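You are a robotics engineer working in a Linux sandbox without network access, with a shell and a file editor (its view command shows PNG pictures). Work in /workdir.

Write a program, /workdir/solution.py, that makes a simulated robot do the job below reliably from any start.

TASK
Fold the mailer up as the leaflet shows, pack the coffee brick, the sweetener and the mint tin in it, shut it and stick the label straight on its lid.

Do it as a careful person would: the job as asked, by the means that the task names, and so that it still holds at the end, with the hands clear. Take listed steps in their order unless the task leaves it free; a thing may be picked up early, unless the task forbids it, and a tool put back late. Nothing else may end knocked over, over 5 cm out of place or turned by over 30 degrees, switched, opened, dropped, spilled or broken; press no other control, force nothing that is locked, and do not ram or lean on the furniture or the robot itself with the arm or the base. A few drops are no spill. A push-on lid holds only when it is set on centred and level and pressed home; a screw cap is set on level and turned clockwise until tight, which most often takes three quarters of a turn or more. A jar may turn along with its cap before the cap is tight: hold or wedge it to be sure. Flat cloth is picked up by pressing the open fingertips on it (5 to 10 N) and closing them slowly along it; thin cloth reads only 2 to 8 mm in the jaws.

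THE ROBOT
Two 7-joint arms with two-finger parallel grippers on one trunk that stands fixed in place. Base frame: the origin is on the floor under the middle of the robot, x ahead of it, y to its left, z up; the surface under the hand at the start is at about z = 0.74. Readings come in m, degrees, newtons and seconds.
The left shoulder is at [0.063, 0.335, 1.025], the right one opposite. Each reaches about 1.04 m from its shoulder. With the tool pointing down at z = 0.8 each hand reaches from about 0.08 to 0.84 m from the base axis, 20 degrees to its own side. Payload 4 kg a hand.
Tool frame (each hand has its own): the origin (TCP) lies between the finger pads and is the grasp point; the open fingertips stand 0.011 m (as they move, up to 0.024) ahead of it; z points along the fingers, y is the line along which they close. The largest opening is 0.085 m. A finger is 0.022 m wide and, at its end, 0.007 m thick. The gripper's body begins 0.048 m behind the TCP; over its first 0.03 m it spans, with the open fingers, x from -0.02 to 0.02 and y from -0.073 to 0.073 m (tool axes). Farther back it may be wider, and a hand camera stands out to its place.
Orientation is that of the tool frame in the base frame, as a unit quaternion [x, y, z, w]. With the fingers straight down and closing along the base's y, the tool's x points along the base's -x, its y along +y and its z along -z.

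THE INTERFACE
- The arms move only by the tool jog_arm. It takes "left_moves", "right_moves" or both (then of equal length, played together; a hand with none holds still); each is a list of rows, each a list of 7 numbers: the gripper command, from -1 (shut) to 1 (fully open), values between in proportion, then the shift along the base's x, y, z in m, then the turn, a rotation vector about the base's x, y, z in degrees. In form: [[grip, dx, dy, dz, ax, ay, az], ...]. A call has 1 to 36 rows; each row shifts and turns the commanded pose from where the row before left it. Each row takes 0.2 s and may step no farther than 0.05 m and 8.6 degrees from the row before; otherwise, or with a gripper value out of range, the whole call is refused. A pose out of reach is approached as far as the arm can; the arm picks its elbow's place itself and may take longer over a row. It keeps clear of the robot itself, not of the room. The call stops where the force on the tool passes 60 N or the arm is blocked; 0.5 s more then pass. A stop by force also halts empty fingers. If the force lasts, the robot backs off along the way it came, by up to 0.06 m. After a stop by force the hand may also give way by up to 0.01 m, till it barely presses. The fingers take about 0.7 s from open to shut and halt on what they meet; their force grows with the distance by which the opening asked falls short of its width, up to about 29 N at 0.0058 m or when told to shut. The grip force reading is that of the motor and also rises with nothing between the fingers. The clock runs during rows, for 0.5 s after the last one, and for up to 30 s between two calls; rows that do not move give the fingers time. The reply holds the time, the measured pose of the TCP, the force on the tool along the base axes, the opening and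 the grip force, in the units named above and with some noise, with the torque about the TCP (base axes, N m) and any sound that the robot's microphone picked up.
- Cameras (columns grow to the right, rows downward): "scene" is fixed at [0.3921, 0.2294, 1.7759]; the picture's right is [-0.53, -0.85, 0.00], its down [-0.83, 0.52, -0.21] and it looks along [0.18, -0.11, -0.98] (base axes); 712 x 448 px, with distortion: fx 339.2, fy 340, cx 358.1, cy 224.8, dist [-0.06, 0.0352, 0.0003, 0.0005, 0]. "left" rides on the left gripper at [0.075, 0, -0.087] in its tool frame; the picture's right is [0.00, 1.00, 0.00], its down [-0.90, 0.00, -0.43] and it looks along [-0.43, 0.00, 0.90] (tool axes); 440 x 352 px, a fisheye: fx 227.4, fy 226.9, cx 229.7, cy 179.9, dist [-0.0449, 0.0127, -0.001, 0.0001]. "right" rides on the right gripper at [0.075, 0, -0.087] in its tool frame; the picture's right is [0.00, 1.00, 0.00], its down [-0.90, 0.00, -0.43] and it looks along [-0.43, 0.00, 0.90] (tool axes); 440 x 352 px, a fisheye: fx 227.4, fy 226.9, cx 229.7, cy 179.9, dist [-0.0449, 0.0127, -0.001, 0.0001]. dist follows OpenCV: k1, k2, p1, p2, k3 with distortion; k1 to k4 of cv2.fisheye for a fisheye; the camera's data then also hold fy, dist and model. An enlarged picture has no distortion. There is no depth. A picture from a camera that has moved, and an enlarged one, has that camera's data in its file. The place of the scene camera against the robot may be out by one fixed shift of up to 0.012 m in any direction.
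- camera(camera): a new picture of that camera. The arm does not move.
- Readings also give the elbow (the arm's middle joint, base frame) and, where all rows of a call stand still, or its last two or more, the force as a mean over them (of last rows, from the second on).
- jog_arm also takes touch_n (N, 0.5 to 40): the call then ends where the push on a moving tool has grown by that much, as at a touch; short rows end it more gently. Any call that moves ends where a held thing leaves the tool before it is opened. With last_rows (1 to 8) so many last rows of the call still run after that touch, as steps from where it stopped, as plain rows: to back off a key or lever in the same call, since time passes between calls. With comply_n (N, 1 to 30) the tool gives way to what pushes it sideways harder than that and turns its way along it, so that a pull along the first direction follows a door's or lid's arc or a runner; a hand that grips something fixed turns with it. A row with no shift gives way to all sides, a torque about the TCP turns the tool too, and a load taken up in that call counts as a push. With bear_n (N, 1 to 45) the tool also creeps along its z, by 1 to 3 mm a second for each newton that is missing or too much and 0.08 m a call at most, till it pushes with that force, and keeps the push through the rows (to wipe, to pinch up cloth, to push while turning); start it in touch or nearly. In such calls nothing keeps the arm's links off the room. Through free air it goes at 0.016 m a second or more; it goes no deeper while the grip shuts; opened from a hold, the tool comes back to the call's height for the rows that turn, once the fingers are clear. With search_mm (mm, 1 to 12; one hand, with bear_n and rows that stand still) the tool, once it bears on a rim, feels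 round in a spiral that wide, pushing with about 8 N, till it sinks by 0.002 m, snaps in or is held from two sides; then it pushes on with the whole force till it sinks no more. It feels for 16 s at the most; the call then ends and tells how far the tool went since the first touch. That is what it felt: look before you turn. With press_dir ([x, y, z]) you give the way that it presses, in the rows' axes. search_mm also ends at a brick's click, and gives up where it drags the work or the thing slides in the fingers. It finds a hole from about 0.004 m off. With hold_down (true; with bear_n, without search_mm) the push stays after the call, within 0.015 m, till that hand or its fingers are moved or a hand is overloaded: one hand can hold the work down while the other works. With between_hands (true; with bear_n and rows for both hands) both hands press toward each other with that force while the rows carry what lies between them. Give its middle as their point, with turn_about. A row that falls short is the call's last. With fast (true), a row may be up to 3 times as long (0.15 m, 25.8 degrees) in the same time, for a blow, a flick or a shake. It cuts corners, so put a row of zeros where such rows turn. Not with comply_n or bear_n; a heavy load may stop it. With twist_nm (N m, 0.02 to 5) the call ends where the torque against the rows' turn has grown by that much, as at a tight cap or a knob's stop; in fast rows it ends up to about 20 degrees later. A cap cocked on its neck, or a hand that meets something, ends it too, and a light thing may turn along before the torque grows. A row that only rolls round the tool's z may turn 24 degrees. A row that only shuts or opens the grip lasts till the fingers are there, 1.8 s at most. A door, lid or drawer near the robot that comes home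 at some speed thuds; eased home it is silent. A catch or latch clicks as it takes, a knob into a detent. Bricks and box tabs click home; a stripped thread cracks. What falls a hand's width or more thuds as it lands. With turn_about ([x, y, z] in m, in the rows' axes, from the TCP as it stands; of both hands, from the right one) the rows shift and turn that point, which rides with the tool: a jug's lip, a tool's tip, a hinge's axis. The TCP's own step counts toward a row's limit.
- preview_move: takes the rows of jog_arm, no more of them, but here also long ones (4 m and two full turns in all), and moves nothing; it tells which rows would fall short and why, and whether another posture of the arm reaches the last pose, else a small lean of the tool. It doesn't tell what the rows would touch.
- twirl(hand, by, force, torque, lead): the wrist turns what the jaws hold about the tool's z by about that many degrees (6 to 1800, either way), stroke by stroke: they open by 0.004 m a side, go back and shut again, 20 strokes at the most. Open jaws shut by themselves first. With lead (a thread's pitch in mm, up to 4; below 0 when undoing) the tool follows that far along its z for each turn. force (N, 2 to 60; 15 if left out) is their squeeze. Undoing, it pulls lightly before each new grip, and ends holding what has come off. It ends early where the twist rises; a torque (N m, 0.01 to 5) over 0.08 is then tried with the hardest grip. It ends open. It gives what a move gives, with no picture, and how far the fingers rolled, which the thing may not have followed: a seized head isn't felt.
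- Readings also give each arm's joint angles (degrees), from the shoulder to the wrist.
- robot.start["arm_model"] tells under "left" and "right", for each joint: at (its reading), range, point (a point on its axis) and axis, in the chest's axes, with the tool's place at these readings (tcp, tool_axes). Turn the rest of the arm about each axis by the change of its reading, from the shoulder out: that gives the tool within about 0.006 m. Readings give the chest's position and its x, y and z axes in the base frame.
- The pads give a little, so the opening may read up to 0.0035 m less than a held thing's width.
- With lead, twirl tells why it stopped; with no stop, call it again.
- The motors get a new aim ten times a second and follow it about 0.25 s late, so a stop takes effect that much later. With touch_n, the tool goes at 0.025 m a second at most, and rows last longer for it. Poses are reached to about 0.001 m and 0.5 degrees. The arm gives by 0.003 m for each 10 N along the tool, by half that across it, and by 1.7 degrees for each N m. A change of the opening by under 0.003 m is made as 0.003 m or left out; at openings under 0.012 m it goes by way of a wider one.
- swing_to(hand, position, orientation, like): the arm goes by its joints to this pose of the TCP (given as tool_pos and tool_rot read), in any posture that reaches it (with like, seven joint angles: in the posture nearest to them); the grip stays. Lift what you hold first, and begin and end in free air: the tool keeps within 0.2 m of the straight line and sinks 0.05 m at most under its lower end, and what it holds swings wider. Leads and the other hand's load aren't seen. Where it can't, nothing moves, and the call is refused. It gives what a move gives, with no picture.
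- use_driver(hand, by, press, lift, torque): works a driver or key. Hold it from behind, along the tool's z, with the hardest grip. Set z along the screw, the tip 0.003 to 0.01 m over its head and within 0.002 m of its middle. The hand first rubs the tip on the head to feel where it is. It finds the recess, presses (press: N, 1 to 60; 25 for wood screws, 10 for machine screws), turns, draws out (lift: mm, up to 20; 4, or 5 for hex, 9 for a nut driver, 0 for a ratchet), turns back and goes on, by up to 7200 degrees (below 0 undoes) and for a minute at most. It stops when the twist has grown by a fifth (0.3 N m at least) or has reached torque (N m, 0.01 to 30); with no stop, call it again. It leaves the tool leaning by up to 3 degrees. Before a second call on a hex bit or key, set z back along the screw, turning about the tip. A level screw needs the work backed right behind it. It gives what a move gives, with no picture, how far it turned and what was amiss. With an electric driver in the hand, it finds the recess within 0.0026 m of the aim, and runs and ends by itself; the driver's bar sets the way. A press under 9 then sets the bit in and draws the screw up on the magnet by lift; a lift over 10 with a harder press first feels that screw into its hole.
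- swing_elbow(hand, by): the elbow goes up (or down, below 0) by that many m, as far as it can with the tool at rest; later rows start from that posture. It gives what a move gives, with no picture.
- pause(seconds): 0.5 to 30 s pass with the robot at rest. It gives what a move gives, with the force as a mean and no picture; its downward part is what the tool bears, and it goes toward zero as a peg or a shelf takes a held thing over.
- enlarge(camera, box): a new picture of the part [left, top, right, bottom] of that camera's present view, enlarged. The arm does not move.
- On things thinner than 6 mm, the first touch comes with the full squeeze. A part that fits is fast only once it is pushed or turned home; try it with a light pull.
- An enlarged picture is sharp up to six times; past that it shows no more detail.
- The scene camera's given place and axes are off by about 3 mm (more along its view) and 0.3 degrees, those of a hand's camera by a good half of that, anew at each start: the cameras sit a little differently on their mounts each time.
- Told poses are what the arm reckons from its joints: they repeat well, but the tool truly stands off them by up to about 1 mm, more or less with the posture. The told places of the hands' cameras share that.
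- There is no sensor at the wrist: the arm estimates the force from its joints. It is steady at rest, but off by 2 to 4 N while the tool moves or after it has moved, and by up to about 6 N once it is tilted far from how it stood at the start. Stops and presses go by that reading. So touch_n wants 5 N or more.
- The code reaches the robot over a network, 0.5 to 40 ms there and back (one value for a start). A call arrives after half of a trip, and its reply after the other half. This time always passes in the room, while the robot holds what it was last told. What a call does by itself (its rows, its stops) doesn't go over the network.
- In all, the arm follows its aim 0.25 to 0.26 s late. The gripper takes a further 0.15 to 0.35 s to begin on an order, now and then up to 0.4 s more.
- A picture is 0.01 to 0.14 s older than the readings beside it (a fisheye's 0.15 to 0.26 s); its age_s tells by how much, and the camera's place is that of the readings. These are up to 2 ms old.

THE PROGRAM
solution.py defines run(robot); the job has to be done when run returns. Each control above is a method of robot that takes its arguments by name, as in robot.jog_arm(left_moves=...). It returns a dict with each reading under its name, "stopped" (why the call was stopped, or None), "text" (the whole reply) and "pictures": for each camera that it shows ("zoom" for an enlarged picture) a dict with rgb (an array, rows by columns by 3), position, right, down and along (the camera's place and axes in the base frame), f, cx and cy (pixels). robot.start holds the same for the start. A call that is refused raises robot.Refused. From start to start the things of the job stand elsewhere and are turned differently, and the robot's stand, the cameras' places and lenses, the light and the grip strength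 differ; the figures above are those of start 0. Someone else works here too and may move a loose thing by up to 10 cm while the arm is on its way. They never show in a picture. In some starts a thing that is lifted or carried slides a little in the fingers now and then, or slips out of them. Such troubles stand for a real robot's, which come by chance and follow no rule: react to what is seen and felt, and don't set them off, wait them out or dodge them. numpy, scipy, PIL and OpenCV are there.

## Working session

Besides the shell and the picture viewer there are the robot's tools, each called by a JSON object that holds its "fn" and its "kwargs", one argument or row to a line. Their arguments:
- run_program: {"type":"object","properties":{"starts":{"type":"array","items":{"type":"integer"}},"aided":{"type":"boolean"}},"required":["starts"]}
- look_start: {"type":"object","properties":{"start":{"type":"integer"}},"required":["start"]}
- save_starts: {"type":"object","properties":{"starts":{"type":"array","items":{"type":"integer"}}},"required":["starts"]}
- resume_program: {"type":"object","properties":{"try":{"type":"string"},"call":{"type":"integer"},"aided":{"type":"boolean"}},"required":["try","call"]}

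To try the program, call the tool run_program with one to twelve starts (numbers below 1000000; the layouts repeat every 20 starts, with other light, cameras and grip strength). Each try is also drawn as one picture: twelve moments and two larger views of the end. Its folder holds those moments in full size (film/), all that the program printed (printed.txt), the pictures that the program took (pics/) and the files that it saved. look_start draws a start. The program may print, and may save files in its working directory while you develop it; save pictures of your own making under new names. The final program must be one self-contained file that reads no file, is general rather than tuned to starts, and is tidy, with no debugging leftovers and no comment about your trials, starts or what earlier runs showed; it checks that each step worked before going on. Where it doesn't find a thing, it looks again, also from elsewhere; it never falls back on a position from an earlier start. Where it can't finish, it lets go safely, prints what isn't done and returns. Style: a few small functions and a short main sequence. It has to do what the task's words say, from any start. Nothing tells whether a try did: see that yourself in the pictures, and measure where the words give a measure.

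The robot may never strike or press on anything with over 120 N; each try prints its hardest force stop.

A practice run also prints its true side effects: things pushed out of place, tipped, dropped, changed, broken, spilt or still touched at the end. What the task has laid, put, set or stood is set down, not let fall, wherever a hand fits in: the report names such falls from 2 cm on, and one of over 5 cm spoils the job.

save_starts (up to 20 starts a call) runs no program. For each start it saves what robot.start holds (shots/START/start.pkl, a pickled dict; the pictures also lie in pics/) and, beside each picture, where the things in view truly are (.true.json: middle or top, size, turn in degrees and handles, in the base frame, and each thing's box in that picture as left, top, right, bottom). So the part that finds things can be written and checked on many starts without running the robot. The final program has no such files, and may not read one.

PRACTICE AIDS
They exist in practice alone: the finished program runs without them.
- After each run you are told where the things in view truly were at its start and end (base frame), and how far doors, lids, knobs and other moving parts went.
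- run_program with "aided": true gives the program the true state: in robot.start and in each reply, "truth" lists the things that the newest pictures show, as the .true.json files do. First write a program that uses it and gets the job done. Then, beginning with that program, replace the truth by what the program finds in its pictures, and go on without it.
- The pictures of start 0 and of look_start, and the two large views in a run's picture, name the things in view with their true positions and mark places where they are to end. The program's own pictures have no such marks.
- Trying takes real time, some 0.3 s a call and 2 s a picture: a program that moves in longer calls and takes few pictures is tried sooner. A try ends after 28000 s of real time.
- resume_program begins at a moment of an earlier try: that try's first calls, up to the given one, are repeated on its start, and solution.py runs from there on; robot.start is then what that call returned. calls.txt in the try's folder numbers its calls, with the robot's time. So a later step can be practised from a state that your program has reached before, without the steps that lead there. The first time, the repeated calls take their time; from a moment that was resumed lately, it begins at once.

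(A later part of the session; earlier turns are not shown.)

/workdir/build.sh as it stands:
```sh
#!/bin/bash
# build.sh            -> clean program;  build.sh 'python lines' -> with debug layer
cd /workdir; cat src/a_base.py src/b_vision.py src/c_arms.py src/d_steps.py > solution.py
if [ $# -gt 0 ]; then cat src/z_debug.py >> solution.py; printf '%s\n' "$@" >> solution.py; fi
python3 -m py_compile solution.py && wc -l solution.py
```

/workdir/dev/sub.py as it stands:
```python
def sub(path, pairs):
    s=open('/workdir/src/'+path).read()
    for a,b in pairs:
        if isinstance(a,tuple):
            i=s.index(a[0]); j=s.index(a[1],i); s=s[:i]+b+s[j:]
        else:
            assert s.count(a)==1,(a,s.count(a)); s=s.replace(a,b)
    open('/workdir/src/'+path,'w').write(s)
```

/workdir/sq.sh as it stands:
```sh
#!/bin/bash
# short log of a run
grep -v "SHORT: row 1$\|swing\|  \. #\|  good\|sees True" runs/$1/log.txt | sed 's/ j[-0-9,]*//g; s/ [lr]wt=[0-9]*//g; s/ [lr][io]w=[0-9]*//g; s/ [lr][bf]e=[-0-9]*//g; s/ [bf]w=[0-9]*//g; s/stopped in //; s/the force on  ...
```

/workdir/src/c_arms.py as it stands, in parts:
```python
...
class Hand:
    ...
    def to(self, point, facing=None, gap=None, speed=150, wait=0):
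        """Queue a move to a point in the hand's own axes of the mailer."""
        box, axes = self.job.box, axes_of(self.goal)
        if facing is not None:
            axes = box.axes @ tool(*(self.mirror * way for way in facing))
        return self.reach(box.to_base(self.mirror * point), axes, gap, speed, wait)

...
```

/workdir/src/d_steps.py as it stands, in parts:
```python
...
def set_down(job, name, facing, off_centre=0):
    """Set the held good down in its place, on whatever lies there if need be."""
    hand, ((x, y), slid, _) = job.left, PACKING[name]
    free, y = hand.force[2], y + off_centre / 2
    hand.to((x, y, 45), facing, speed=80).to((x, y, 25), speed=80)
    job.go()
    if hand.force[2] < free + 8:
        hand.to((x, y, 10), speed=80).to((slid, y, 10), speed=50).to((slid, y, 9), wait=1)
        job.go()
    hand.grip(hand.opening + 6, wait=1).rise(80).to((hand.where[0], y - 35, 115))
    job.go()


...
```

{"fn": "resume_program", "kwargs": {
  "try": "092_start47",
  "call": 164,
  "aided": true
}}

```text
start 47: the program ran to its end; ended at 738 s after 195 calls; force stops 0; side effects: none; picture: runs/097_start47/film.png
truly, at the start (base frame, m): mailer middle [0.43, 0.059, 0.741], turned -118.0 degrees; coffee brick middle [0.428, 0.335, 0.751], turned -3.0 degrees; mailer inside top [0.433, 0.057, 0.743], turned -118.0 degrees; sweetener middle [0.67, 0.26, 0.75], turned 130.0 degrees; mint tin middle [0.305, 0.292, 0.75], turned -102.0 degrees; label middle [0.606, -0.357, 0.815], turned -65.0 degrees; mailer right lid wing middle [0.551, -0.141, 0.741], turned to 0.0 degrees (shut 90.0, open 0.0); mailer right back ear middle [0.456, -0.103, 0.741], turned to 0.0 degrees (shut 90.0, open 0.0); mailer lid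 middle [0.606, -0.036, 0.741], turned to -0.0 degrees (shut 90.0, open 0.0); mailer back wall middle [0.519, 0.011, 0.741], turned to -0.0 degrees (shut 90.0, open 0.0); mailer tuck flap middle [0.691, -0.082, 0.741], turned to -0.0 degrees (shut 90.0, open 0.0); mailer right outer wall middle [0.364, -0.063, 0.741], turned to 0.0 degrees (shut 90.0, open 0.0); mailer right wall top middle [0.346, -0.096, 0.741], turned to 0.0 degrees (shut 90.0, open 0.0); mailer right inner wall middle [0.329, -0.129, 0.741], turned to 0.0 degrees (shut 90.0, open 0.0); label feeder middle [0.638, -0.343, 0.777], turned -65.0 degrees; mailer left front ear middle [0.404, 0.221, 0.741], turned to -0.0 degrees (shut 90.0, open 0.0)
truly, at the end (base frame, m): label middle [0.512, 0.028, 0.81], turned -91.0 degrees; purple coffee capsule middle [0.395, -0.47, 0.762], turned -90.0 degrees; green coffee capsule middle [0.48, -0.47, 0.762], turned -23.0 degrees; green coffee capsule middle [0.395, -0.555, 0.762], turned 71.0 degrees; purple coffee capsule middle [0.48, -0.555, 0.762], turned 4.0 degrees; mailer left wall top middle [0.51, 0.129, 0.81], turned to 91.4 degrees (shut 90.0, open 0.0); label feeder middle [0.638, -0.343, 0.777], turned -65.0 degrees; mailer left outer wall middle [0.51, 0.133, 0.776], turned to 89.6 degrees (shut 90.0, open 0.0); pod tier middle [0.61, -0.5, 0.755], turned -90.0 degrees; mailer left lid wing middle [0.511, 0.121, 0.782], turned to 89.3 degrees (shut 90.0, open 0.0); mailer left inner wall middle [0.51, 0.125, 0.776], turned to 88.0 degrees (shut 90.0, open 0.0); spacer sleeve middle [0.405, -0.64, 0.756], turned -90.0 degrees; mailer right wall top middle [0.51, -0.071, 0.81], turned to 90.4 degrees (shut 90.0, open 0.0); mailer right outer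 wall middle [0.51, -0.074, 0.776], turned to 89.6 degrees (shut 90.0, open 0.0); mailer right lid wing middle [0.51, -0.063, 0.782], turned to 89.3 degrees (shut 90.0, open 0.0); mailer right inner wall middle [0.51, -0.067, 0.776], turned to 89.0 degrees (shut 90.0, open 0.0)
truly, parts that move: mailer right lid wing turns from 90 (shut) to 0 (open) degrees: 0 at the start, -1.4 to 101.5 on the way, 89.3 at the end; mailer right back ear turns from 90 (shut) to 0 (open) degrees: 0 at the start, 0 to 89.6 on the way, 89.6 at the end; mailer lid turns from 90 (shut) to 0 (open) degrees: -0 at the start, -1.5 to 91.5 on the way, 91.5 at the end; mailer back wall turns from 90 (shut) to 0 (open) degrees: -0 at the start, -0 to 91.1 on the way, 90.6 at the end; mailer tuck flap turns from 90 (shut) to 0 (open) degrees: -0 at the start, -0 to 102.9 on the way, 88.1 at the end; mailer right outer wall turns from 90 (shut) to 0 (open) degrees: 0 at the start, 0 to 90.4 on the way, 89.6 at the end; mailer right wall top turns from 90 (shut) to 0 (open) degrees: 0 at the start, 0 to 91.8 on the way, 90.4 at the end; mailer right inner wall turns from 90 (shut) to 0 (open) degrees: 0 at the start, 0 to 89 on the way, 89 at the end
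```

```bash
cd /workdir; ./sq.sh 097_start47 110 120 | grep -v "look.*tf=[12][0-9]$"
```

```text
== 19 pack coffee brick #164 t=396
   MOVED coffee brick 428,335,751 -> 483,-55,754 -177.0 0
  sight #183 coffee brick -28,-4 true -34,-1,14 -177.0 0
== 20 pack sweetener #183 t=437
   STOP #193 row 6 (left hand): the held thing left the tool; the commanded pose is now the measured one
  test drop sweetener 88 -22
  FAILED
   MOVED sweetener 670,260,750 -> 586,253,750 152.0 0
  look4 #204 t=475 481,-21,-87 err 1.8,-0.4,0.2 q=1.32
== 20 pack sweetener #204 t=475
  sight #213 sweetener inf,0 true 269,117,10 152.0 0
   MOVED coffee brick 487,-51,754 -> 489,-71,754 -180.0 0
   MOVED sweetener 586,253,750 -> 485,-8,753 -177.0 0
  sight #229 sweetener 28,-4 true 28,-5,13 -177.0 0
== 21 pack mint tin #229 t=510
  test drop mint tin 76 -26
  FAILED
   MOVED mint tin 305,292,750 -> 455,32,753 -141.0 0
  look9 #249 t=540 489,-35,-90 err 1.6,-0.4,0.6 q=1.04
== 21 pack mint tin #249 t=540
  sight #258 mint tin 64,-36 true 67,-36,13 -141.0 0
   STOP #260 row 3 (left hand): touch
  look12 #265 t=557 489,-36,-91 err 2.0,-0.7,0.4 q=1.46
   STOP #270 row 4 (right hand): the held thing left the tool; the commanded pose is now the measured one
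   MOVED mint tin 455,32,753 -> 487,29,753 -141.0 0
  sight #274 mint tin 64,-4 true 64,-4,13 -141.0 0
  sight #284 mint tin 52,-4 true 51,-4,13 -141.0 0
== 22 place_for_lid  #284 t=581
== 23 fold_flap  #290 t=593
   MOVED coffee brick 489,-78,754 -> 512,-16,754 -177.0 0
   MOVED sweetener 490,-31,753 -> 512,32,753 -177.0 0
   MOVED mint tin 486,18,753 -> 507,80,753 -140.0 0
  look17 #303 t=610 512,30,-91 err 1.8,1.4,-0.5 q=1.75 tf=67
== 24 fold_wing left #303 t=610
  look18 #310 t=630 511,30,-90 err 1.7,-0.8,-0.1 q=2.46 llw=89 tf=66
== 25 fold_wing right #310 t=630
   STOP #311 row 5 (right hand): the held thing left the tool; the commanded pose is now the measured one
  look19 #317 t=642 511,31,-90 err 1.7,-0.5,-0.0 q=2.54 llw=89 tf=66
  look20 #325 t=658 511,29,-90 err 1.9,-0.8,-0.2 q=2.07 llw=89 rlw=89 tf=66
== 26 shut_lid  #325 t=658
   STOP #330 row 4 (left hand): the held thing left the tool; the commanded pose is now the measured one
  look21 #334 t=684 509,28,-90 err -0.6,-1.1,-0.2 q=1.89 llw=89 lid=91 rlw=89
== 27 place_for_label  #334 t=684
== 28 take_label  #334 t=684
  label True err -0.4,1.2,-0.2 q=0.97
  label True err -0.2,1.2,-0.3 q=1.33
== 29 lay_label  #344 t=700
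  look22 #350 t=706 509,30,-90 err -0.9,0.7,-0.1 q=1.16 llw=89 lid=91 rlw=89 tf=89
== 30 press_label  #353 t=715
  look23 #359 t=737 510,30,-90 err 0.5,0.6,-0.3 q=1.25 llw=89
END t=737
```

```bash
cd /workdir && awk '/^== 20.*#204/{p=1} /^== 21/{p=0} p' runs/097_start47/log.txt | sed 's/ j[-0-9,]*//g' | cut -c1-110 | tail -14; for d in runs/092_start*; do awk '/^== 20/{p=1} /^== 21/{p=0} p' $d/log.txt | grep " l -[12][0-9],[-0-9]*,[0-9][0-9]\? " | sed 's/ j[-0-9,]*//g; s/.* l //' | tr '\n' '|'; done; echo; for d in runs/092_start*; do awk '/^== 21/{p=1} /^== 22/{p=0} p' $d/log.txt | grep " l -[45][0-9],[-0-9]*,[0-9][0-9]\? " | sed 's/ j[-0-9,]*//g; s/.* l //' | tr '\n' '|'; done
```

```text
  good mint tin None mint tin: None
    . #216 t=488 l 266,115,129 e0,-0,-1 F0,-1,-0 o80.0
  good sweetener 585,252 err -1.0,-1.1,-2.0
    . #219 t=495 l 268,115,48 e-0,-1,0 F0,0,-0 o45.6
    . #220 t=496 l 266,-1,48 e1,-1,-0 F-1,1,0 o45.6
    . #221 t=499 l 32,1,51 e0,-1,-1 F-2,-1,1 o45.1
    . #222 t=500 l 33,2,25 e1,-0,-0 F-1,0,1 o45.1
    . #223 t=502 l 13,2,13 e2,0,4 F3,-1,7 o45.1
    . #224 t=505 l 14,-34,114 e1,-1,-1 F-1,-1,-1 o51.2
    . #225 t=508 l 25,-48,114 e0,0,-1 F0,0,0 o70.1
   MOVED coffee brick 487,-51,754 -> 489,-71,754 -180.0 0
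   MOVED sweetener 586,253,750 -> 485,-8,753 -177.0 0
  look7 #229 t=510 490,-36,-91 err 2.7,0.2,-0.6 q=1.00 bw=90 fw=91 liw=87 low=90 lwt=93 rfe=90 riw=88 row=90 r
  sight #229 sweetener 28,-4 true 28,-5,13 -177.0 0
-11,2,11 e-0,0,2 F-2,1,3 o44.7|-12,2,9 e-1,0,0 F4,-0,3 o45.5|-10,2,10 e1,-0,1 F-1,1,2 o45.5|-11,2,11 e-0,-0,2 F-3,-1,3 o45.1|-10,2,10 e1,-0,1 F-1,-1,2 o45.2|-12,2,11 e-1,0,2 F-4,-3,2 o45.6|-11,2,11 e-0,-0,2 F-2,-2,1 o45.0|-12,3,10 e-1,1,1 F1,1,3 o44.9|-12,1,11 e-1,-1,2 F-1,1,2 o45.2|
-48,-4,11 e-1,0,2 F-2,0,3 o51.3|-48,-4,10 e-1,-0,1 F0,0,1 o50.8|-47,-4,11 e-0,0,2 F-1,-1,3 o51.3|-46,-4,10 e1,-0,1 F1,-0,3 o50.8|-44,-5,11 e3,-1,2 F-1,-1,1 o50.4|-46,-5,11 e1,-1,2 F-0,1,3 o51.2|-48,-3,11 e-1,1,2 F-4,-1,4 o50.4|-47,-3,11 e0,1,2 F-1,-1,3 o50.8|-46,-4,11 e1,-0,2 F-1,-0,0 o51.2|-48,-3,11 e-1,1,2 F-2,-1,3 o49.9|-48,-4,11 e-1,-0,2 F2,1,2 o50.8|
```

```bash
cd /workdir && python3 - <<'E'
exec(open('dev/sub.py').read())
sub('d_steps.py',[
("hand.to((x, y, 10), speed=80).to((slid, y, 10), speed=50).to((slid, y, 9), wait=1)","hand.to((x, y, 15), speed=80).to((slid, y, 15), speed=50, wait=1).to((slid, y, 10), wait=1)"),
])
E
./build.sh 'LAST=99'
```

```text
1625 solution.py
```

{"fn": "run_program", "kwargs": {
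  "starts": [100,101,102,103,104,105,106,107,108,109,110,111]
}}

```text
start 100: the program ran to its end; ended at 626 s after 303 calls; force stops 0; side effects: none; picture: runs/098_start100/film.png
truly, at the start (base frame, m): mailer middle [0.476, 0.003, 0.741], turned -96.0 degrees; coffee brick middle [0.489, 0.33, 0.751], turned -136.0 degrees; mailer inside top [0.48, 0.003, 0.743], turned -96.0 degrees; sweetener middle [0.625, 0.252, 0.75], turned -131.0 degrees; mint tin middle [0.842, 0.274, 0.75], turned -68.0 degrees; label middle [0.725, -0.243, 0.815], turned -113.0 degrees; mailer left inner wall middle [0.499, 0.215, 0.741], turned to 0.0 degrees (shut 90.0, open 0.0); mailer right wall top middle [0.458, -0.171, 0.741], turned to 0.0 degrees (shut 90.0, open 0.0); mailer right back ear middle [0.562, -0.136, 0.741], turned to 0.0 degrees (shut 90.0, open 0.0); mailer right outer wall middle [0.462, -0.134, 0.741], turned to 0.0 degrees (shut 90.0, open 0.0); mailer right inner wall middle [0.454, -0.209, 0.741], turned to 0.0 degrees (shut 90.0, open 0.0); mailer left wall top middle [0.495, 0.178, 0.741], turned to 0.0 degrees (shut 90.0, open 0.0); mailer left outer wall middle [0.491, 0.141, 0.741], turned to 0.0 degrees (shut 90.0, open 0.0); mailer left front ear middle [0.391, 0.143, 0.741], turned to -0.0 degrees (shut 90.0, open 0.0); mailer right lid wing middle [0.664, -0.135, 0.741], turned to 0.0 degrees (shut 90.0, open 0.0); mailer right front ear middle [0.363, -0.115, 0.741], turned to -0.0 degrees (shut 90.0, open 0.0)
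truly, at the end (base frame, m): label middle [0.512, 0.026, 0.81], turned -90.0 degrees; purple coffee capsule middle [0.495, -0.47, 0.762], turned -90.0 degrees; green coffee capsule middle [0.495, -0.555, 0.762], turned 71.0 degrees; green coffee capsule middle [0.58, -0.47, 0.762], turned -23.0 degrees; mailer left wall top middle [0.512, 0.129, 0.81], turned to 91.6 degrees (shut 90.0, open 0.0); purple coffee capsule middle [0.58, -0.555, 0.762], turned 4.0 degrees; mailer left outer wall middle [0.512, 0.133, 0.776], turned to 89.6 degrees (shut 90.0, open 0.0); mailer left lid wing middle [0.512, 0.122, 0.782], turned to 89.2 degrees (shut 90.0, open 0.0); mailer left inner wall middle [0.512, 0.126, 0.776], turned to 87.8 degrees (shut 90.0, open 0.0); spacer sleeve middle [0.505, -0.64, 0.756], turned -90.0 degrees; mailer right wall top middle [0.511, -0.071, 0.811], turned to 81.8 degrees (shut 90.0, open 0.0); mailer right outer wall middle [0.511, -0.074, 0.776], turned to 89.7 degrees (shut 90.0, open 0.0); mailer right inner wall middle [0.511, -0.067, 0.777], turned to 97.5 degrees (shut 90.0, open 0.0); mailer right lid wing middle [0.511, -0.063, 0.782], turned to 89.2 degrees (shut 90.0, open 0.0); mailer lid middle [0.512, 0.029, 0.808], turned to 91.4 degrees (shut 90.0, open 0.0); tower knob middle [0.505, -0.71, 0.761], turned -90.0 degrees
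truly, parts that move: mailer left inner wall turns from 90 (shut) to 0 (open) degrees: 0 at the start, 0 to 125.1 on the way, 87.8 at the end; mailer right wall top turns from 90 (shut) to 0 (open) degrees: 0 at the start, 0 to 85.3 on the way, 81.8 at the end; mailer right back ear turns from 90 (shut) to 0 (open) degrees: 0 at the start, -23.1 to 107.2 on the way, 89.6 at the end; mailer right outer wall turns from 90 (shut) to 0 (open) degrees: 0 at the start, 0 to 90.4 on the way, 89.7 at the end; mailer right inner wall turns from 90 (shut) to 0 (open) degrees: 0 at the start, 0 to 120.4 on the way, 97.5 at the end; mailer left wall top turns from 90 (shut) to 0 (open) degrees: 0 at the start, -0.7 to 94 on the way, 91.6 at the end; mailer left outer wall turns from 90 (shut) to 0 (open) degrees: 0 at the start, -10.2 to 90.4 on the way, 89.6 at the end; mailer left front ear turns from 90 (shut) to 0 (open) degrees: -0 at the start, -26.5 to 162.3 on the way, 89.6 at the end

start 101: the program ran to its end; ended at 721 s after 342 calls; force stops 1, the hardest at 70 N; side effects: none; picture: runs/098_start101/film.png
truly, at the start (base frame, m): mailer middle [0.514, 0.11, 0.741], turned -106.0 degrees; coffee brick middle [0.446, 0.427, 0.751], turned -35.0 degrees; mailer inside top [0.517, 0.109, 0.743], turned -106.0 degrees; sweetener middle [0.729, 0.345, 0.75], turned -164.0 degrees; mint tin middle [0.746, 0.262, 0.75], turned 165.0 degrees; label middle [0.672, -0.302, 0.815], turned -76.0 degrees; mailer right wall top middle [0.464, -0.059, 0.741], turned to 0.0 degrees (shut 90.0, open 0.0); mailer right inner wall middle [0.454, -0.095, 0.741], turned to 0.0 degrees (shut 90.0, open 0.0); mailer right outer wall middle [0.475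, -0.023, 0.741], turned to 0.0 degrees (shut 90.0, open 0.0); mailer right front ear middle [0.382, 0.013, 0.741], turned to -0.0 degrees (shut 90.0, open 0.0); mailer right back ear middle [0.573, -0.043, 0.741], turned to 0.0 degrees (shut 90.0, open 0.0); mailer left front ear middle [0.454, 0.262, 0.741], turned to -0.0 degrees (shut 90.0, open 0.0); mailer left inner wall middle [0.573, 0.315, 0.741], turned to 0.0 degrees (shut 90.0, open 0.0); mailer left wall top middle [0.563, 0.279, 0.741], turned to 0.0 degrees (shut 90.0, open 0.0); mailer front wall middle [0.417, 0.138, 0.741], turned to 0.0 degrees (shut 90.0, open 0.0); mailer back wall middle [0.611, 0.082, 0.741], turned to -0.0 degrees (shut 90.0, open 0.0)
truly, at the end (base frame, m): mint tin middle [0.352, -0.006, 0.75], turned -66.0 degrees; label middle [0.51, 0.03, 0.81], turned -90.0 degrees; purple coffee capsule middle [0.445, -0.42, 0.762], turned -90.0 degrees; green coffee capsule middle [0.445, -0.505, 0.762], turned 71.0 degrees; green coffee capsule middle [0.53, -0.42, 0.762], turned -23.0 degrees; purple coffee capsule middle [0.53, -0.505, 0.762], turned 4.0 degrees; mailer left wall top middle [0.511, 0.131, 0.81], turned to 91.2 degrees (shut 90.0, open 0.0); spacer sleeve middle [0.455, -0.59, 0.756], turned -90.0 degrees; mailer left outer wall middle [0.511, 0.134, 0.776], turned to 89.6 degrees (shut 90.0, open 0.0); mailer left lid wing middle [0.511, 0.123, 0.782], turned to 89.2 degrees (shut 90.0, open 0.0); mailer left inner wall middle [0.511, 0.127, 0.776], turned to 88.2 degrees (shut 90.0, open 0.0); tower knob middle [0.455, -0.66, 0.761], turned -90.0 degrees; pod tier middle [0.66, -0.45, 0.755], turned -90.0 degrees; mailer right wall top middle [0.511, -0.069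, 0.811], turned to 80.9 degrees (shut 90.0, open 0.0); label feeder middle [0.707, -0.293, 0.777], turned -75.0 degrees; mailer right outer wall middle [0.511, -0.073, 0.776], turned to 89.7 degrees (shut 90.0, open 0.0)
truly, parts that move: mailer right wall top turns from 90 (shut) to 0 (open) degrees: 0 at the start, 0 to 85 on the way, 80.9 at the end; mailer right inner wall turns from 90 (shut) to 0 (open) degrees: 0 at the start, 0 to 120.3 on the way, 98.4 at the end; mailer right outer wall turns from 90 (shut) to 0 (open) degrees: 0 at the start, 0 to 90.4 on the way, 89.7 at the end; mailer right front ear turns from 90 (shut) to 0 (open) degrees: -0 at the start, -28.2 to 158.4 on the way, 89.6 at the end; mailer right back ear turns from 90 (shut) to 0 (open) degrees: 0 at the start, -21.8 to 106.4 on the way, 89.6 at the end; mailer left front ear turns from 90 (shut) to 0 (open) degrees: -0 at the start, -28.2 to 172 on the way, 89.6 at the end; mailer left inner wall turns from 90 (shut) to 0 (open) degrees: 0 at the start, 0 to 129 on the way, 88.2 at the end; mailer left wall top turns from 90 (shut) to 0 (open) degrees: 0 at the start, -0.7 to 94.1 on the way, 91.2 at the end

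start 102: the program ran to its end; ended at 614 s after 301 calls; force stops 0; side effects: none; picture: runs/098_start102/film.png
truly, at the start (base frame, m): mailer middle [0.445, -0.063, 0.741], turned -80.0 degrees; coffee brick middle [0.381, 0.233, 0.751], turned -73.0 degrees; mailer inside top [0.449, -0.063, 0.743], turned -80.0 degrees; sweetener middle [0.478, 0.256, 0.75], turned 18.0 degrees; mint tin middle [0.58, 0.189, 0.75], turned -108.0 degrees; label middle [0.611, -0.319, 0.815], turned -100.0 degrees; mailer right outer wall middle [0.469, -0.199, 0.741], turned to 0.0 degrees (shut 90.0, open 0.0); mailer right back ear middle [0.566, -0.174, 0.741], turned to 0.0 degrees (shut 90.0, open 0.0); mailer right wall top middle [0.476, -0.236, 0.741], turned to 0.0 degrees (shut 90.0, open 0.0); mailer right inner wall middle [0.483, -0.273, 0.741], turned to 0.0 degrees (shut 90.0, open 0.0); mailer left inner wall middle [0.407, 0.146, 0.741], turned to 0.0 degrees (shut 90.0, open 0.0); mailer left wall top middle [0.414, 0.11, 0.741], turned to 0.0 degrees (shut 90.0, open 0.0); mailer back wall middle [0.544, -0.045, 0.741], turned to -0.0 degrees (shut 90.0, open 0.0); mailer left back ear middle [0.52, 0.082, 0.741], turned to 0.0 degrees (shut 90.0, open 0.0); mailer right front ear middle [0.37, -0.209, 0.741], turned to -0.0 degrees (shut 90.0, open 0.0); label feeder middle [0.646, -0.325, 0.777], turned -100.0 degrees
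truly, at the end (base frame, m): label middle [0.513, 0.029, 0.81], turned -91.0 degrees; purple coffee capsule middle [0.445, -0.52, 0.762], turned -90.0 degrees; green coffee capsule middle [0.53, -0.52, 0.762], turned -23.0 degrees; green coffee capsule middle [0.445, -0.605, 0.762], turned 71.0 degrees; mailer left wall top middle [0.511, 0.129, 0.81], turned to 91.4 degrees (shut 90.0, open 0.0); label feeder middle [0.647, -0.325, 0.777], turned -100.0 degrees; purple coffee capsule middle [0.53, -0.605, 0.762], turned 4.0 degrees; mailer left outer wall middle [0.511, 0.133, 0.776], turned to 89.6 degrees (shut 90.0, open 0.0); mailer left lid wing middle [0.511, 0.122, 0.782], turned to 89.4 degrees (shut 90.0, open 0.0); mailer left inner wall middle [0.51, 0.126, 0.776], turned to 88.1 degrees (shut 90.0, open 0.0); mailer right wall top middle [0.508, -0.071, 0.81], turned to 91.0 degrees (shut 90.0, open 0.0); mailer right outer wall middle [0.508, -0.074, 0.776], turned to 89.6 degrees (shut 90.0, open 0.0); spacer sleeve middle [0.455, -0.69, 0.756], turned -90.0 degrees; mailer right lid wing middle [0.509, -0.063, 0.782], turned to 89.3 degrees (shut 90.0, open 0.0); mailer right inner wall middle [0.508, -0.067, 0.776], turned to 88.4 degrees (shut 90.0, open 0.0); pod tier middle [0.66, -0.55, 0.755], turned -90.0 degrees
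truly, parts that move: mailer right outer wall turns from 90 (shut) to 0 (open) degrees: 0 at the start, 0 to 90.4 on the way, 89.6 at the end; mailer right back ear turns from 90 (shut) to 0 (open) degrees: 0 at the start, -23.6 to 105 on the way, 89.6 at the end; mailer right wall top turns from 90 (shut) to 0 (open) degrees: 0 at the start, 0 to 94.1 on the way, 91 at the end; mailer right inner wall turns from 90 (shut) to 0 (open) degrees: 0 at the start, 0 to 120.3 on the way, 88.4 at the end; mailer left inner wall turns from 90 (shut) to 0 (open) degrees: 0 at the start, 0 to 121 on the way, 88.1 at the end; mailer left wall top turns from 90 (shut) to 0 (open) degrees: 0 at the start, -0.7 to 94.1 on the way, 91.4 at the end; mailer back wall turns from 90 (shut) to 0 (open) degrees: -0 at the start, -0.1 to 147.5 on the way, 90.6 at the end; mailer left back ear turns from 90 (shut) to 0 (open) degrees: 0 at the start, -23.6 to 107.6 on the way, 89.6 at the end

start 103: the program ran to its end; ended at 649 s after 304 calls; force stops 0; side effects: none; picture: runs/098_start103/film.png
truly, at the start (base frame, m): mailer middle [0.381, 0.104, 0.741], turned -130.0 degrees; coffee brick middle [0.311, 0.345, 0.751], turned 108.0 degrees; mailer inside top [0.384, 0.102, 0.743], turned -130.0 degrees; sweetener middle [0.412, 0.373, 0.75], turned -45.0 degrees; mint tin middle [0.686, 0.294, 0.75], turned -86.0 degrees; label middle [0.481, -0.273, 0.815], turned -75.0 degrees; mailer right back ear middle [0.374, -0.059, 0.741], turned to 0.0 degrees (shut 90.0, open 0.0); mailer right outer wall middle [0.292, -0.001, 0.741], turned to 0.0 degrees (shut 90.0, open 0.0); mailer back wall middle [0.458, 0.039, 0.741], turned to -0.0 degrees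 (shut 90.0, open 0.0); mill crank middle [0.555, 0.723, 0.758], turned -90.0 degrees; mailer right wall top middle [0.268, -0.03, 0.741], turned to 0.0 degrees (shut 90.0, open 0.0); mailer right lid wing middle [0.459, -0.116, 0.741], turned to 0.0 degrees (shut 90.0, open 0.0); mailer right inner wall middle [0.244, -0.059, 0.741], turned to 0.0 degrees (shut 90.0, open 0.0); mailer lid middle [0.534, -0.025, 0.741], turned to -0.0 degrees (shut 90.0, open 0.0); mailer right front ear middle [0.221, 0.069, 0.741], turned to -0.0 degrees (shut 90.0, open 0.0); domed thumb nut middle [0.685, 0.665, 0.748], turned -90.0 degrees
truly, at the end (base frame, m): label middle [0.513, 0.027, 0.81], turned -90.0 degrees; green coffee capsule middle [0.43, -0.42, 0.762], turned -23.0 degrees; purple coffee capsule middle [0.345, -0.42, 0.762], turned -90.0 degrees; purple coffee capsule middle [0.43, -0.505, 0.762], turned 4.0 degrees; green coffee capsule middle [0.345, -0.505, 0.762], turned 71.0 degrees; label feeder middle [0.517, -0.264, 0.777], turned -75.0 degrees; pod tier middle [0.56, -0.45, 0.755], turned -90.0 degrees; spacer sleeve middle [0.355, -0.59, 0.756], turned -90.0 degrees; mailer left wall top middle [0.511, 0.129, 0.81], turned to 92.0 degrees (shut 90.0, open 0.0); mailer left outer wall middle [0.511, 0.132, 0.776], turned to 89.6 degrees (shut 90.0, open 0.0); mailer left lid wing middle [0.511, 0.121, 0.782], turned to 89.4 degrees (shut 90.0, open 0.0); mailer left inner wall middle [0.511, 0.125, 0.776], turned to 87.4 degrees (shut 90.0, open 0.0); pod tower base middle [0.495, -0.625, 0.799], turned -90.0 degrees; tower knob middle [0.355, -0.66, 0.761], turned -90.0 degrees; mailer right wall top middle [0.511, -0.071, 0.811], turned to 90.2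 degrees (shut 90.0, open 0.0); mailer right outer wall middle [0.511, -0.075, 0.776], turned to 89.6 degrees (shut 90.0, open 0.0)
truly, parts that move: mailer right back ear turns from 90 (shut) to 0 (open) degrees: 0 at the start, -22.8 to 107.1 on the way, 89.6 at the end; mailer right outer wall turns from 90 (shut) to 0 (open) degrees: 0 at the start, 0 to 90.4 on the way, 89.6 at the end; mailer back wall turns from 90 (shut) to 0 (open) degrees: -0 at the start, -0.1 to 147.2 on the way, 90.5 at the end; mailer right wall top turns from 90 (shut) to 0 (open) degrees: 0 at the start, 0 to 93.3 on the way, 90.2 at the end; mailer right lid wing turns from 90 (shut) to 0 (open) degrees: 0 at the start, -1.4 to 103.9 on the way, 89.4 at the end; mailer right inner wall turns from 90 (shut) to 0 (open) degrees: 0 at the start, 0 to 123.9 on the way, 89.2 at the end; mailer lid turns from 90 (shut) to 0 (open) degrees: -0 at the start, -1.5 to 91.5 on the way, 91.5 at the end; mailer right front ear turns from 90 (shut) to 0 (open) degrees: -0 at the start, -32.7 to 161.9 on the way, 89.6 at the end

start 104: the program ran to its end; ended at 265 s after 140 calls; force stops 0; side effects: none; picture: runs/098_start104/film.png
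truly, at the start (base frame, m): mailer middle [0.69, 0.043, 0.741], turned 96.0 degrees; coffee brick middle [0.426, 0.239, 0.751], turned -91.0 degrees; mailer inside top [0.686, 0.042, 0.743], turned 96.0 degrees; sweetener middle [0.532, 0.262, 0.75], turned -139.0 degrees; mint tin middle [0.791, 0.345, 0.75], turned 158.0 degrees; label middle [0.537, -0.317, 0.815], turned -98.0 degrees; mailer left lid wing middle [0.501, -0.095, 0.741], turned to 0.0 degrees (shut 90.0, open 0.0); mailer lid middle [0.49, 0.022, 0.741], turned to 0.0 degrees (shut 90.0, open 0.0); mailer tuck flap middle [0.395, 0.012, 0.741], turned to -0.0 degrees (shut 90.0, open 0.0); mailer right inner wall middle [0.668, 0.255, 0.741], turned to 0.0 degrees (shut 90.0, open 0.0); mailer right back ear middle [0.577, 0.162, 0.741], turned to 0.0 degrees (shut 90.0, open 0.0); mailer right wall top middle [0.672, 0.218, 0.741], turned to 0.0 degrees (shut 90.0, open 0.0); mailer left back ear middle [0.604, -0.097, 0.741], turned to 0.0 degrees (shut 90.0, open 0.0); mailer right lid wing middle [0.477, 0.139, 0.741], turned to 0.0 degrees (shut 90.0, open 0.0); mailer back wall middle [0.589, 0.032, 0.741], turned to -0.0 degrees (shut 90.0, open 0.0); mailer right outer wall middle [0.675, 0.18, 0.741], turned to 0.0 degrees (shut 90.0, open 0.0)
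truly, at the end (base frame, m): mailer middle [0.464, 0.009, 0.741], turned -90.0 degrees; coffee brick middle [0.469, 0.354, 0.751], turned -14.0 degrees; mailer inside top [0.468, 0.009, 0.743], turned -90.0 degrees; sweetener middle [0.701, 0.302, 0.75], turned -59.0 degrees; mint tin middle [0.791, 0.345, 0.75], turned 158.0 degrees; label middle [0.537, -0.317, 0.815], turned -98.0 degrees; purple coffee capsule middle [0.445, -0.47, 0.762], turned -90.0 degrees; green coffee capsule middle [0.53, -0.47, 0.762], turned -23.0 degrees; label feeder middle [0.572, -0.322, 0.777], turned -98.0 degrees; green coffee capsule middle [0.445, -0.555, 0.762], turned 71.0 degrees; mailer left inner wall middle [0.466, 0.222, 0.742], turned to -0.0 degrees (shut 90.0, open 0.0); mailer right inner wall middle [0.463, -0.204, 0.742], turned to -0.0 degrees (shut 90.0, open 0.0); purple coffee capsule middle [0.53, -0.555, 0.762], turned 4.0 degrees; mailer left wall top middle [0.465, 0.185, 0.742], turned to 0.0 degrees (shut 90.0, open 0.0); mailer right wall top middle [0.463, -0.167, 0.742], turned to 0.0 degrees (shut 90.0, open 0.0); mailer left outer wall middle [0.465, 0.147, 0.742], turned to 0.0 degrees (shut 90.0, open 0.0)
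truly, parts that move: mailer left lid wing turns from 90 (shut) to 0 (open) degrees: 0 at the start, 0 to 0 on the way, 0 at the end; mailer lid turns from 90 (shut) to 0 (open) degrees: 0 at the start, -0.1 to 0 on the way, -0 at the end; mailer tuck flap turns from 90 (shut) to 0 (open) degrees: -0 at the start, -0 to -0 on the way, 0 at the end; mailer right inner wall turns from 90 (shut) to 0 (open) degrees: 0 at the start, 0 to 0 on the way, -0 at the end; mailer right back ear turns from 90 (shut) to 0 (open) degrees: 0 at the start, 0 to 0.2 on the way, 0.2 at the end; mailer right wall top turns from 90 (shut) to 0 (open) degrees: 0 at the start, 0 to 0 on the way, 0 at the end; mailer left back ear turns from 90 (shut) to 0 (open) degrees: 0 at the start, 0 to 0.3 on the way, 0.3 at the end; mailer right lid wing turns from 90 (shut) to 0 (open) degrees: 0 at the start, 0 to 0.1 on the way, 0.1 at the end

start 105: the program ran to its end; ended at 692 s after 322 calls; force stops 0; side effects: none; picture: runs/098_start105/film.png
truly, at the start (base frame, m): mailer middle [0.403, 0.038, 0.741], turned -93.0 degrees; coffee brick middle [0.56, 0.287, 0.751], turned -100.0 degrees; mailer inside top [0.407, 0.038, 0.743], turned -93.0 degrees; sweetener middle [0.299, 0.313, 0.75], turned 70.0 degrees; mint tin middle [0.685, 0.244, 0.75], turned 115.0 degrees; label middle [0.489, -0.303, 0.815], turned -69.0 degrees; mailer right back ear middle [0.496, -0.096, 0.741], turned to 0.0 degrees (shut 90.0, open 0.0); mailer right lid wing middle [0.599, -0.089, 0.741], turned to 0.0 degrees (shut 90.0, open 0.0); label feeder middle [0.522, -0.291, 0.777], turned -69.0 degrees; mailer right outer wall middle [0.396, -0.1, 0.741], turned to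 0.0 degrees (shut 90.0, open 0.0); mailer right wall top middle [0.395, -0.137, 0.741], turned to 0.0 degrees (shut 90.0, open 0.0); mailer right inner wall middle [0.393, -0.175, 0.741], turned to 0.0 degrees (shut 90.0, open 0.0); mailer back wall middle [0.504, 0.033, 0.741], turned to -0.0 degrees (shut 90.0, open 0.0); mailer lid middle [0.603, 0.029, 0.741], turned to 0.0 degrees (shut 90.0, open 0.0); mailer tuck flap middle [0.699, 0.024, 0.741], turned to -0.0 degrees (shut 90.0, open 0.0); mailer left inner wall middle [0.413, 0.251, 0.741], turned to 0.0 degrees (shut 90.0, open 0.0)
truly, at the end (base frame, m): label middle [0.508, 0.018, 0.81], turned -88.0 degrees; green coffee capsule middle [0.43, -0.42, 0.762], turned -23.0 degrees; purple coffee capsule middle [0.345, -0.42, 0.762], turned -90.0 degrees; purple coffee capsule middle [0.43, -0.505, 0.762], turned 4.0 degrees; label feeder middle [0.523, -0.291, 0.777], turned -68.0 degrees; green coffee capsule middle [0.345, -0.505, 0.762], turned 71.0 degrees; pod tier middle [0.56, -0.45, 0.755], turned -90.0 degrees; spacer sleeve middle [0.355, -0.59, 0.756], turned -90.0 degrees; mailer left wall top middle [0.504, 0.119, 0.811], turned to 84.5 degrees (shut 90.0, open 0.0); mailer left outer wall middle [0.504, 0.123, 0.776], turned to 89.6 degrees (shut 90.0, open 0.0); mailer left lid wing middle [0.505, 0.112, 0.782], turned to 89.2 degrees (shut 90.0, open 0.0); mailer left inner wall middle [0.504, 0.116, 0.777], turned to 94.8 degrees (shut 90.0, open 0.0); pod tower base middle [0.495, -0.625, 0.799], turned -90.0 degrees; tower knob middle [0.355, -0.66, 0.761], turned -90.0 degrees; mailer right wall top middle [0.507, -0.081, 0.811], turned to 81.2 degrees (shut 90.0, open 0.0); mailer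 right outer wall middle [0.507, -0.084, 0.776], turned to 89.7 degrees (shut 90.0, open 0.0)
truly, parts that move: mailer right back ear turns from 90 (shut) to 0 (open) degrees: 0 at the start, -22.2 to 105.5 on the way, 89.6 at the end; mailer right lid wing turns from 90 (shut) to 0 (open) degrees: 0 at the start, -1.4 to 103.8 on the way, 89.3 at the end; mailer right outer wall turns from 90 (shut) to 0 (open) degrees: 0 at the start, 0 to 90.4 on the way, 89.7 at the end; mailer right wall top turns from 90 (shut) to 0 (open) degrees: 0 at the start, 0 to 85.3 on the way, 81.2 at the end; mailer right inner wall turns from 90 (shut) to 0 (open) degrees: 0 at the start, -0.1 to 125.7 on the way, 98.1 at the end; mailer back wall turns from 90 (shut) to 0 (open) degrees: -0 at the start, -0.1 to 147 on the way, 90.5 at the end; mailer lid turns from 90 (shut) to 0 (open) degrees: 0 at the start, -1.4 to 91.5 on the way, 91.5 at the end; mailer tuck flap turns from 90 (shut) to 0 (open) degrees: -0 at the start, -7.9 to 106.6 on the way, 88.1 at the end

start 106: the program ran to its end; ended at 731 s after 362 calls; force stops 0; side effects: none; picture: runs/098_start106/film.png
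truly, at the start (base frame, m): mailer middle [0.575, 0.086, 0.741], turned -95.0 degrees; coffee brick middle [0.444, 0.364, 0.751], turned -23.0 degrees; mailer inside top [0.579, 0.086, 0.743], turned -95.0 degrees; sweetener middle [0.741, 0.302, 0.75], turned -155.0 degrees; mint tin middle [0.841, 0.356, 0.75], turned -6.0 degrees; label middle [0.677, -0.259, 0.815], turned -128.0 degrees; mailer right inner wall middle [0.557, -0.126, 0.741], turned to 0.0 degrees (shut 90.0, open 0.0); mailer right wall top middle [0.56, -0.089, 0.741], turned to 0.0 degrees (shut 90.0, open 0.0); mailer right outer wall middle [0.563, -0.051, 0.741], turned to 0.0 degrees (shut 90.0, open 0.0); mailer right front ear middle [0.465, -0.035, 0.741], turned to -0.0 degrees (shut 90.0, open 0.0); mailer right back ear middle [0.663, -0.051, 0.741], turned to 0.0 degrees (shut 90.0, open 0.0); label feeder middle [0.706, -0.281, 0.777], turned -128.0 degrees; mailer left inner wall middle [0.593, 0.299, 0.741], turned to 0.0 degrees (shut 90.0, open 0.0); mailer left front ear middle [0.487, 0.224, 0.741], turned to -0.0 degrees (shut 90.0, open 0.0); mailer left wall top middle [0.59, 0.262, 0.741], turned to 0.0 degrees (shut 90.0, open 0.0); mailer front wall middle [0.475, 0.095, 0.741], turned to 0.0 degrees (shut 90.0, open 0.0)
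truly, at the end (base frame, m): label middle [0.51, 0.032, 0.81], turned -93.0 degrees; purple coffee capsule middle [0.495, -0.42, 0.762], turned -90.0 degrees; green coffee capsule middle [0.495, -0.505, 0.762], turned 71.0 degrees; green coffee capsule middle [0.58, -0.42, 0.762], turned -23.0 degrees; purple coffee capsule middle [0.58, -0.505, 0.762], turned 4.0 degrees; mailer left wall top middle [0.509, 0.13, 0.81], turned to 91.6 degrees (shut 90.0, open 0.0); spacer sleeve middle [0.505, -0.59, 0.756], turned -90.0 degrees; mailer left outer wall middle [0.509, 0.133, 0.776], turned to 89.6 degrees (shut 90.0, open 0.0); mailer left lid wing middle [0.509, 0.122, 0.782], turned to 89.2 degrees (shut 90.0, open 0.0); mailer left inner wall middle [0.509, 0.126, 0.776], turned to 87.8 degrees (shut 90.0, open 0.0); mailer right wall top middle [0.504, -0.071, 0.811], turned to 86.2 degrees (shut 90.0, open 0.0); tower knob middle [0.505, -0.66, 0.761], turned -90.0 degrees; label feeder middle [0.705, -0.281, 0.777], turned -127.0 degrees; mailer right outer wall middle [0.504, -0.074, 0.776], turned to 89.6 degrees (shut 90.0, open 0.0); mailer right inner wall middle [0.505, -0.067, 0.777], turned to 93.2 degrees (shut 90.0, open 0.0); mailer right lid wing middle [0.505, -0.063, 0.782], turned to 89.2 degrees (shut 90.0, open 0.0)
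truly, parts that move: mailer right inner wall turns from 90 (shut) to 0 (open) degrees: 0 at the start, 0 to 121.2 on the way, 93.2 at the end; mailer right wall top turns from 90 (shut) to 0 (open) degrees: 0 at the start, 0 to 90.1 on the way, 86.2 at the end; mailer right outer wall turns from 90 (shut) to 0 (open) degrees: 0 at the start, 0 to 90.4 on the way, 89.6 at the end; mailer right front ear turns from 90 (shut) to 0 (open) degrees: -0 at the start, -33 to 161.6 on the way, 89.6 at the end; mailer right back ear turns from 90 (shut) to 0 (open) degrees: 0 at the start, -23.7 to 103.3 on the way, 89.6 at the end; mailer left inner wall turns from 90 (shut) to 0 (open) degrees: 0 at the start, 0 to 123.7 on the way, 87.8 at the end; mailer left front ear turns from 90 (shut) to 0 (open) degrees: -0 at the start, -33 to 170 on the way, 89.6 at the end; mailer left wall top turns from 90 (shut) to 0 (open) degrees: 0 at the start, -0.7 to 93.9 on the way, 91.6 at the end

start 107: the program ran to its end; ended at 658 s after 301 calls; force stops 0; side effects: none; picture: runs/098_start107/film.png
truly, at the start (base frame, m): mailer middle [0.43, 0.059, 0.741], turned -118.0 degrees; coffee brick middle [0.428, 0.335, 0.751], turned -3.0 degrees; mailer inside top [0.433, 0.057, 0.743], turned -118.0 degrees; sweetener middle [0.67, 0.26, 0.75], turned 130.0 degrees; mint tin middle [0.305, 0.292, 0.75], turned -102.0 degrees; label middle [0.606, -0.357, 0.815], turned -65.0 degrees; mailer right lid wing middle [0.551, -0.141, 0.741], turned to 0.0 degrees (shut 90.0, open 0.0); mailer right back ear middle [0.456, -0.103, 0.741], turned to 0.0 degrees (shut 90.0, open 0.0); mailer lid middle [0.606, -0.036, 0.741], turned to -0.0 degrees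 (shut 90.0, open 0.0); mailer back wall middle [0.519, 0.011, 0.741], turned to -0.0 degrees (shut 90.0, open 0.0); mailer tuck flap middle [0.691, -0.082, 0.741], turned to -0.0 degrees (shut 90.0, open 0.0); mailer right outer wall middle [0.364, -0.063, 0.741], turned to 0.0 degrees (shut 90.0, open 0.0); mailer right wall top middle [0.346, -0.096, 0.741], turned to 0.0 degrees (shut 90.0, open 0.0); mailer right inner wall middle [0.329, -0.129, 0.741], turned to 0.0 degrees (shut 90.0, open 0.0); label feeder middle [0.638, -0.343, 0.777], turned -65.0 degrees; mailer left lid wing middle [0.663, 0.067, 0.741], turned to 0.0 degrees (shut 90.0, open 0.0)
truly, at the end (base frame, m): label middle [0.51, 0.031, 0.81], turned -90.0 degrees; purple coffee capsule middle [0.395, -0.47, 0.762], turned -90.0 degrees; green coffee capsule middle [0.48, -0.47, 0.762], turned -23.0 degrees; green coffee capsule middle [0.395, -0.555, 0.762], turned 71.0 degrees; purple coffee capsule middle [0.48, -0.555, 0.762], turned 4.0 degrees; mailer left wall top middle [0.509, 0.131, 0.811], turned to 78.7 degrees (shut 90.0, open 0.0); label feeder middle [0.638, -0.342, 0.777], turned -65.0 degrees; mailer left outer wall middle [0.509, 0.134, 0.776], turned to 89.7 degrees (shut 90.0, open 0.0); pod tier middle [0.61, -0.5, 0.755], turned -90.0 degrees; mailer left inner wall middle [0.509, 0.127, 0.778], turned to 100.6 degrees (shut 90.0, open 0.0); mailer left lid wing middle [0.509, 0.123, 0.782], turned to 89.2 degrees (shut 90.0, open 0.0); spacer sleeve middle [0.405, -0.64, 0.756], turned -90.0 degrees; mailer right wall top middle [0.506, -0.07, 0.811], turned to 81.1 degrees (shut 90.0, open 0.0); mailer right outer wall middle [0.506, -0.073, 0.776], turned to 89.7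 degrees (shut 90.0, open 0.0); mailer right inner wall middle [0.506, -0.066, 0.778], turned to 98.2 degrees (shut 90.0, open 0.0); mailer right lid wing middle [0.507, -0.062, 0.782], turned to 89.3 degrees (shut 90.0, open 0.0)
truly, parts that move: mailer right lid wing turns from 90 (shut) to 0 (open) degrees: 0 at the start, -1.4 to 102.6 on the way, 89.3 at the end; mailer right back ear turns from 90 (shut) to 0 (open) degrees: 0 at the start, -23.2 to 104.4 on the way, 89.6 at the end; mailer lid turns from 90 (shut) to 0 (open) degrees: -0 at the start, -1.5 to 91.5 on the way, 91.5 at the end; mailer back wall turns from 90 (shut) to 0 (open) degrees: -0 at the start, -0.1 to 147.4 on the way, 90.5 at the end; mailer tuck flap turns from 90 (shut) to 0 (open) degrees: -0 at the start, -10 to 103.7 on the way, 88.1 at the end; mailer right outer wall turns from 90 (shut) to 0 (open) degrees: 0 at the start, 0 to 90.4 on the way, 89.7 at the end; mailer right wall top turns from 90 (shut) to 0 (open) degrees: 0 at the start, 0 to 84.2 on the way, 81.1 at the end; mailer right inner wall turns from 90 (shut) to 0 (open) degrees: 0 at the start, 0 to 121.9 on the way, 98.2 at the end

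start 108: the program ran to its end; ended at 679 s after 327 calls; force stops 0; side effects: none; picture: runs/098_start108/film.png
truly, at the start (base frame, m): mailer middle [0.387, -0.023, 0.741], turned -74.0 degrees; coffee brick middle [0.286, 0.326, 0.751], turned 3.0 degrees; mailer inside top [0.391, -0.022, 0.743], turned -74.0 degrees; sweetener middle [0.56, 0.247, 0.75], turned 91.0 degrees; mint tin middle [0.665, 0.208, 0.75], turned 42.0 degrees; label middle [0.471, -0.395, 0.815], turned -66.0 degrees; mailer right inner wall middle [0.447, -0.228, 0.741], turned to 0.0 degrees (shut 90.0, open 0.0); mailer right wall top middle [0.437, -0.192, 0.741], turned to 0.0 degrees (shut 90.0, open 0.0); mailer right back ear middle [0.519, -0.12, 0.741], turned to 0.0 degrees (shut 90.0, open 0.0); mailer right outer wall middle [0.426, -0.156, 0.741], turned to 0.0 degrees (shut 90.0, open 0.0); label feeder middle [0.503, -0.38, 0.777], turned -66.0 degrees; mailer left lid wing middle [0.548, 0.146, 0.741], turned to 0.0 degrees (shut 90.0, open 0.0); mailer left back ear middle [0.447, 0.129, 0.741], turned to 0.0 degrees (shut 90.0, open 0.0); mailer right lid wing middle [0.614, -0.08, 0.741], turned to 0.0 degrees (shut 90.0, open 0.0); mailer right front ear middle [0.328, -0.176, 0.741], turned to -0.0 degrees (shut 90.0, open 0.0); mailer left inner wall middle [0.327, 0.181, 0.741], turned to 0.0 degrees (shut 90.0, open 0.0)
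truly, at the end (base frame, m): label middle [0.509, 0.028, 0.81], turned -90.0 degrees; label feeder middle [0.504, -0.38, 0.777], turned -65.0 degrees; green coffee capsule middle [0.43, -0.52, 0.762], turned -23.0 degrees; purple coffee capsule middle [0.345, -0.52, 0.762], turned -90.0 degrees; purple coffee capsule middle [0.43, -0.605, 0.762], turned 4.0 degrees; mailer left wall top middle [0.509, 0.129, 0.81], turned to 92.1 degrees (shut 90.0, open 0.0); green coffee capsule middle [0.345, -0.605, 0.762], turned 71.0 degrees; pod tier middle [0.56, -0.55, 0.755], turned -90.0 degrees; mailer left outer wall middle [0.509, 0.133, 0.776], turned to 89.6 degrees (shut 90.0, open 0.0); mailer left lid wing middle [0.51, 0.121, 0.782], turned to 89.2 degrees (shut 90.0, open 0.0); mailer left inner wall middle [0.509, 0.125, 0.776], turned to 87.3 degrees (shut 90.0, open 0.0); mill crank middle [0.555, 0.623, 0.758], turned -90.0 degrees; mailer right wall top middle [0.507, -0.071, 0.81], turned to 91.2 degrees (shut 90.0, open 0.0); mailer right outer wall middle [0.507, -0.074, 0.776], turned to 89.6 degrees (shut 90.0, open 0.0); spacer sleeve middle [0.355, -0.69, 0.756], turned -90.0 degrees; mailer right lid wing middle [0.508, -0.063, 0.782], turned to 89.3 degrees (shut 90.0, open 0.0)
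truly, parts that move: mailer right inner wall turns from 90 (shut) to 0 (open) degrees: 0 at the start, 0 to 119.1 on the way, 88.1 at the end; mailer right wall top turns from 90 (shut) to 0 (open) degrees: 0 at the start, 0 to 93.9 on the way, 91.2 at the end; mailer right back ear turns from 90 (shut) to 0 (open) degrees: 0 at the start, -23.8 to 107.1 on the way, 89.6 at the end; mailer right outer wall turns from 90 (shut) to 0 (open) degrees: 0 at the start, 0 to 90.4 on the way, 89.6 at the end; mailer left lid wing turns from 90 (shut) to 0 (open) degrees: 0 at the start, -1.4 to 101.5 on the way, 89.2 at the end; mailer left back ear turns from 90 (shut) to 0 (open) degrees: 0 at the start, -23.8 to 104.4 on the way, 89.6 at the end; mailer right lid wing turns from 90 (shut) to 0 (open) degrees: 0 at the start, -1.4 to 102.9 on the way, 89.3 at the end; mailer right front ear turns from 90 (shut) to 0 (open) degrees: -0 at the start, -28.9 to 161.1 on the way, 89.6 at the end

start 109: the program ran to its end; ended at 733 s after 364 calls; force stops 0; side effects: none; picture: runs/098_start109/film.png
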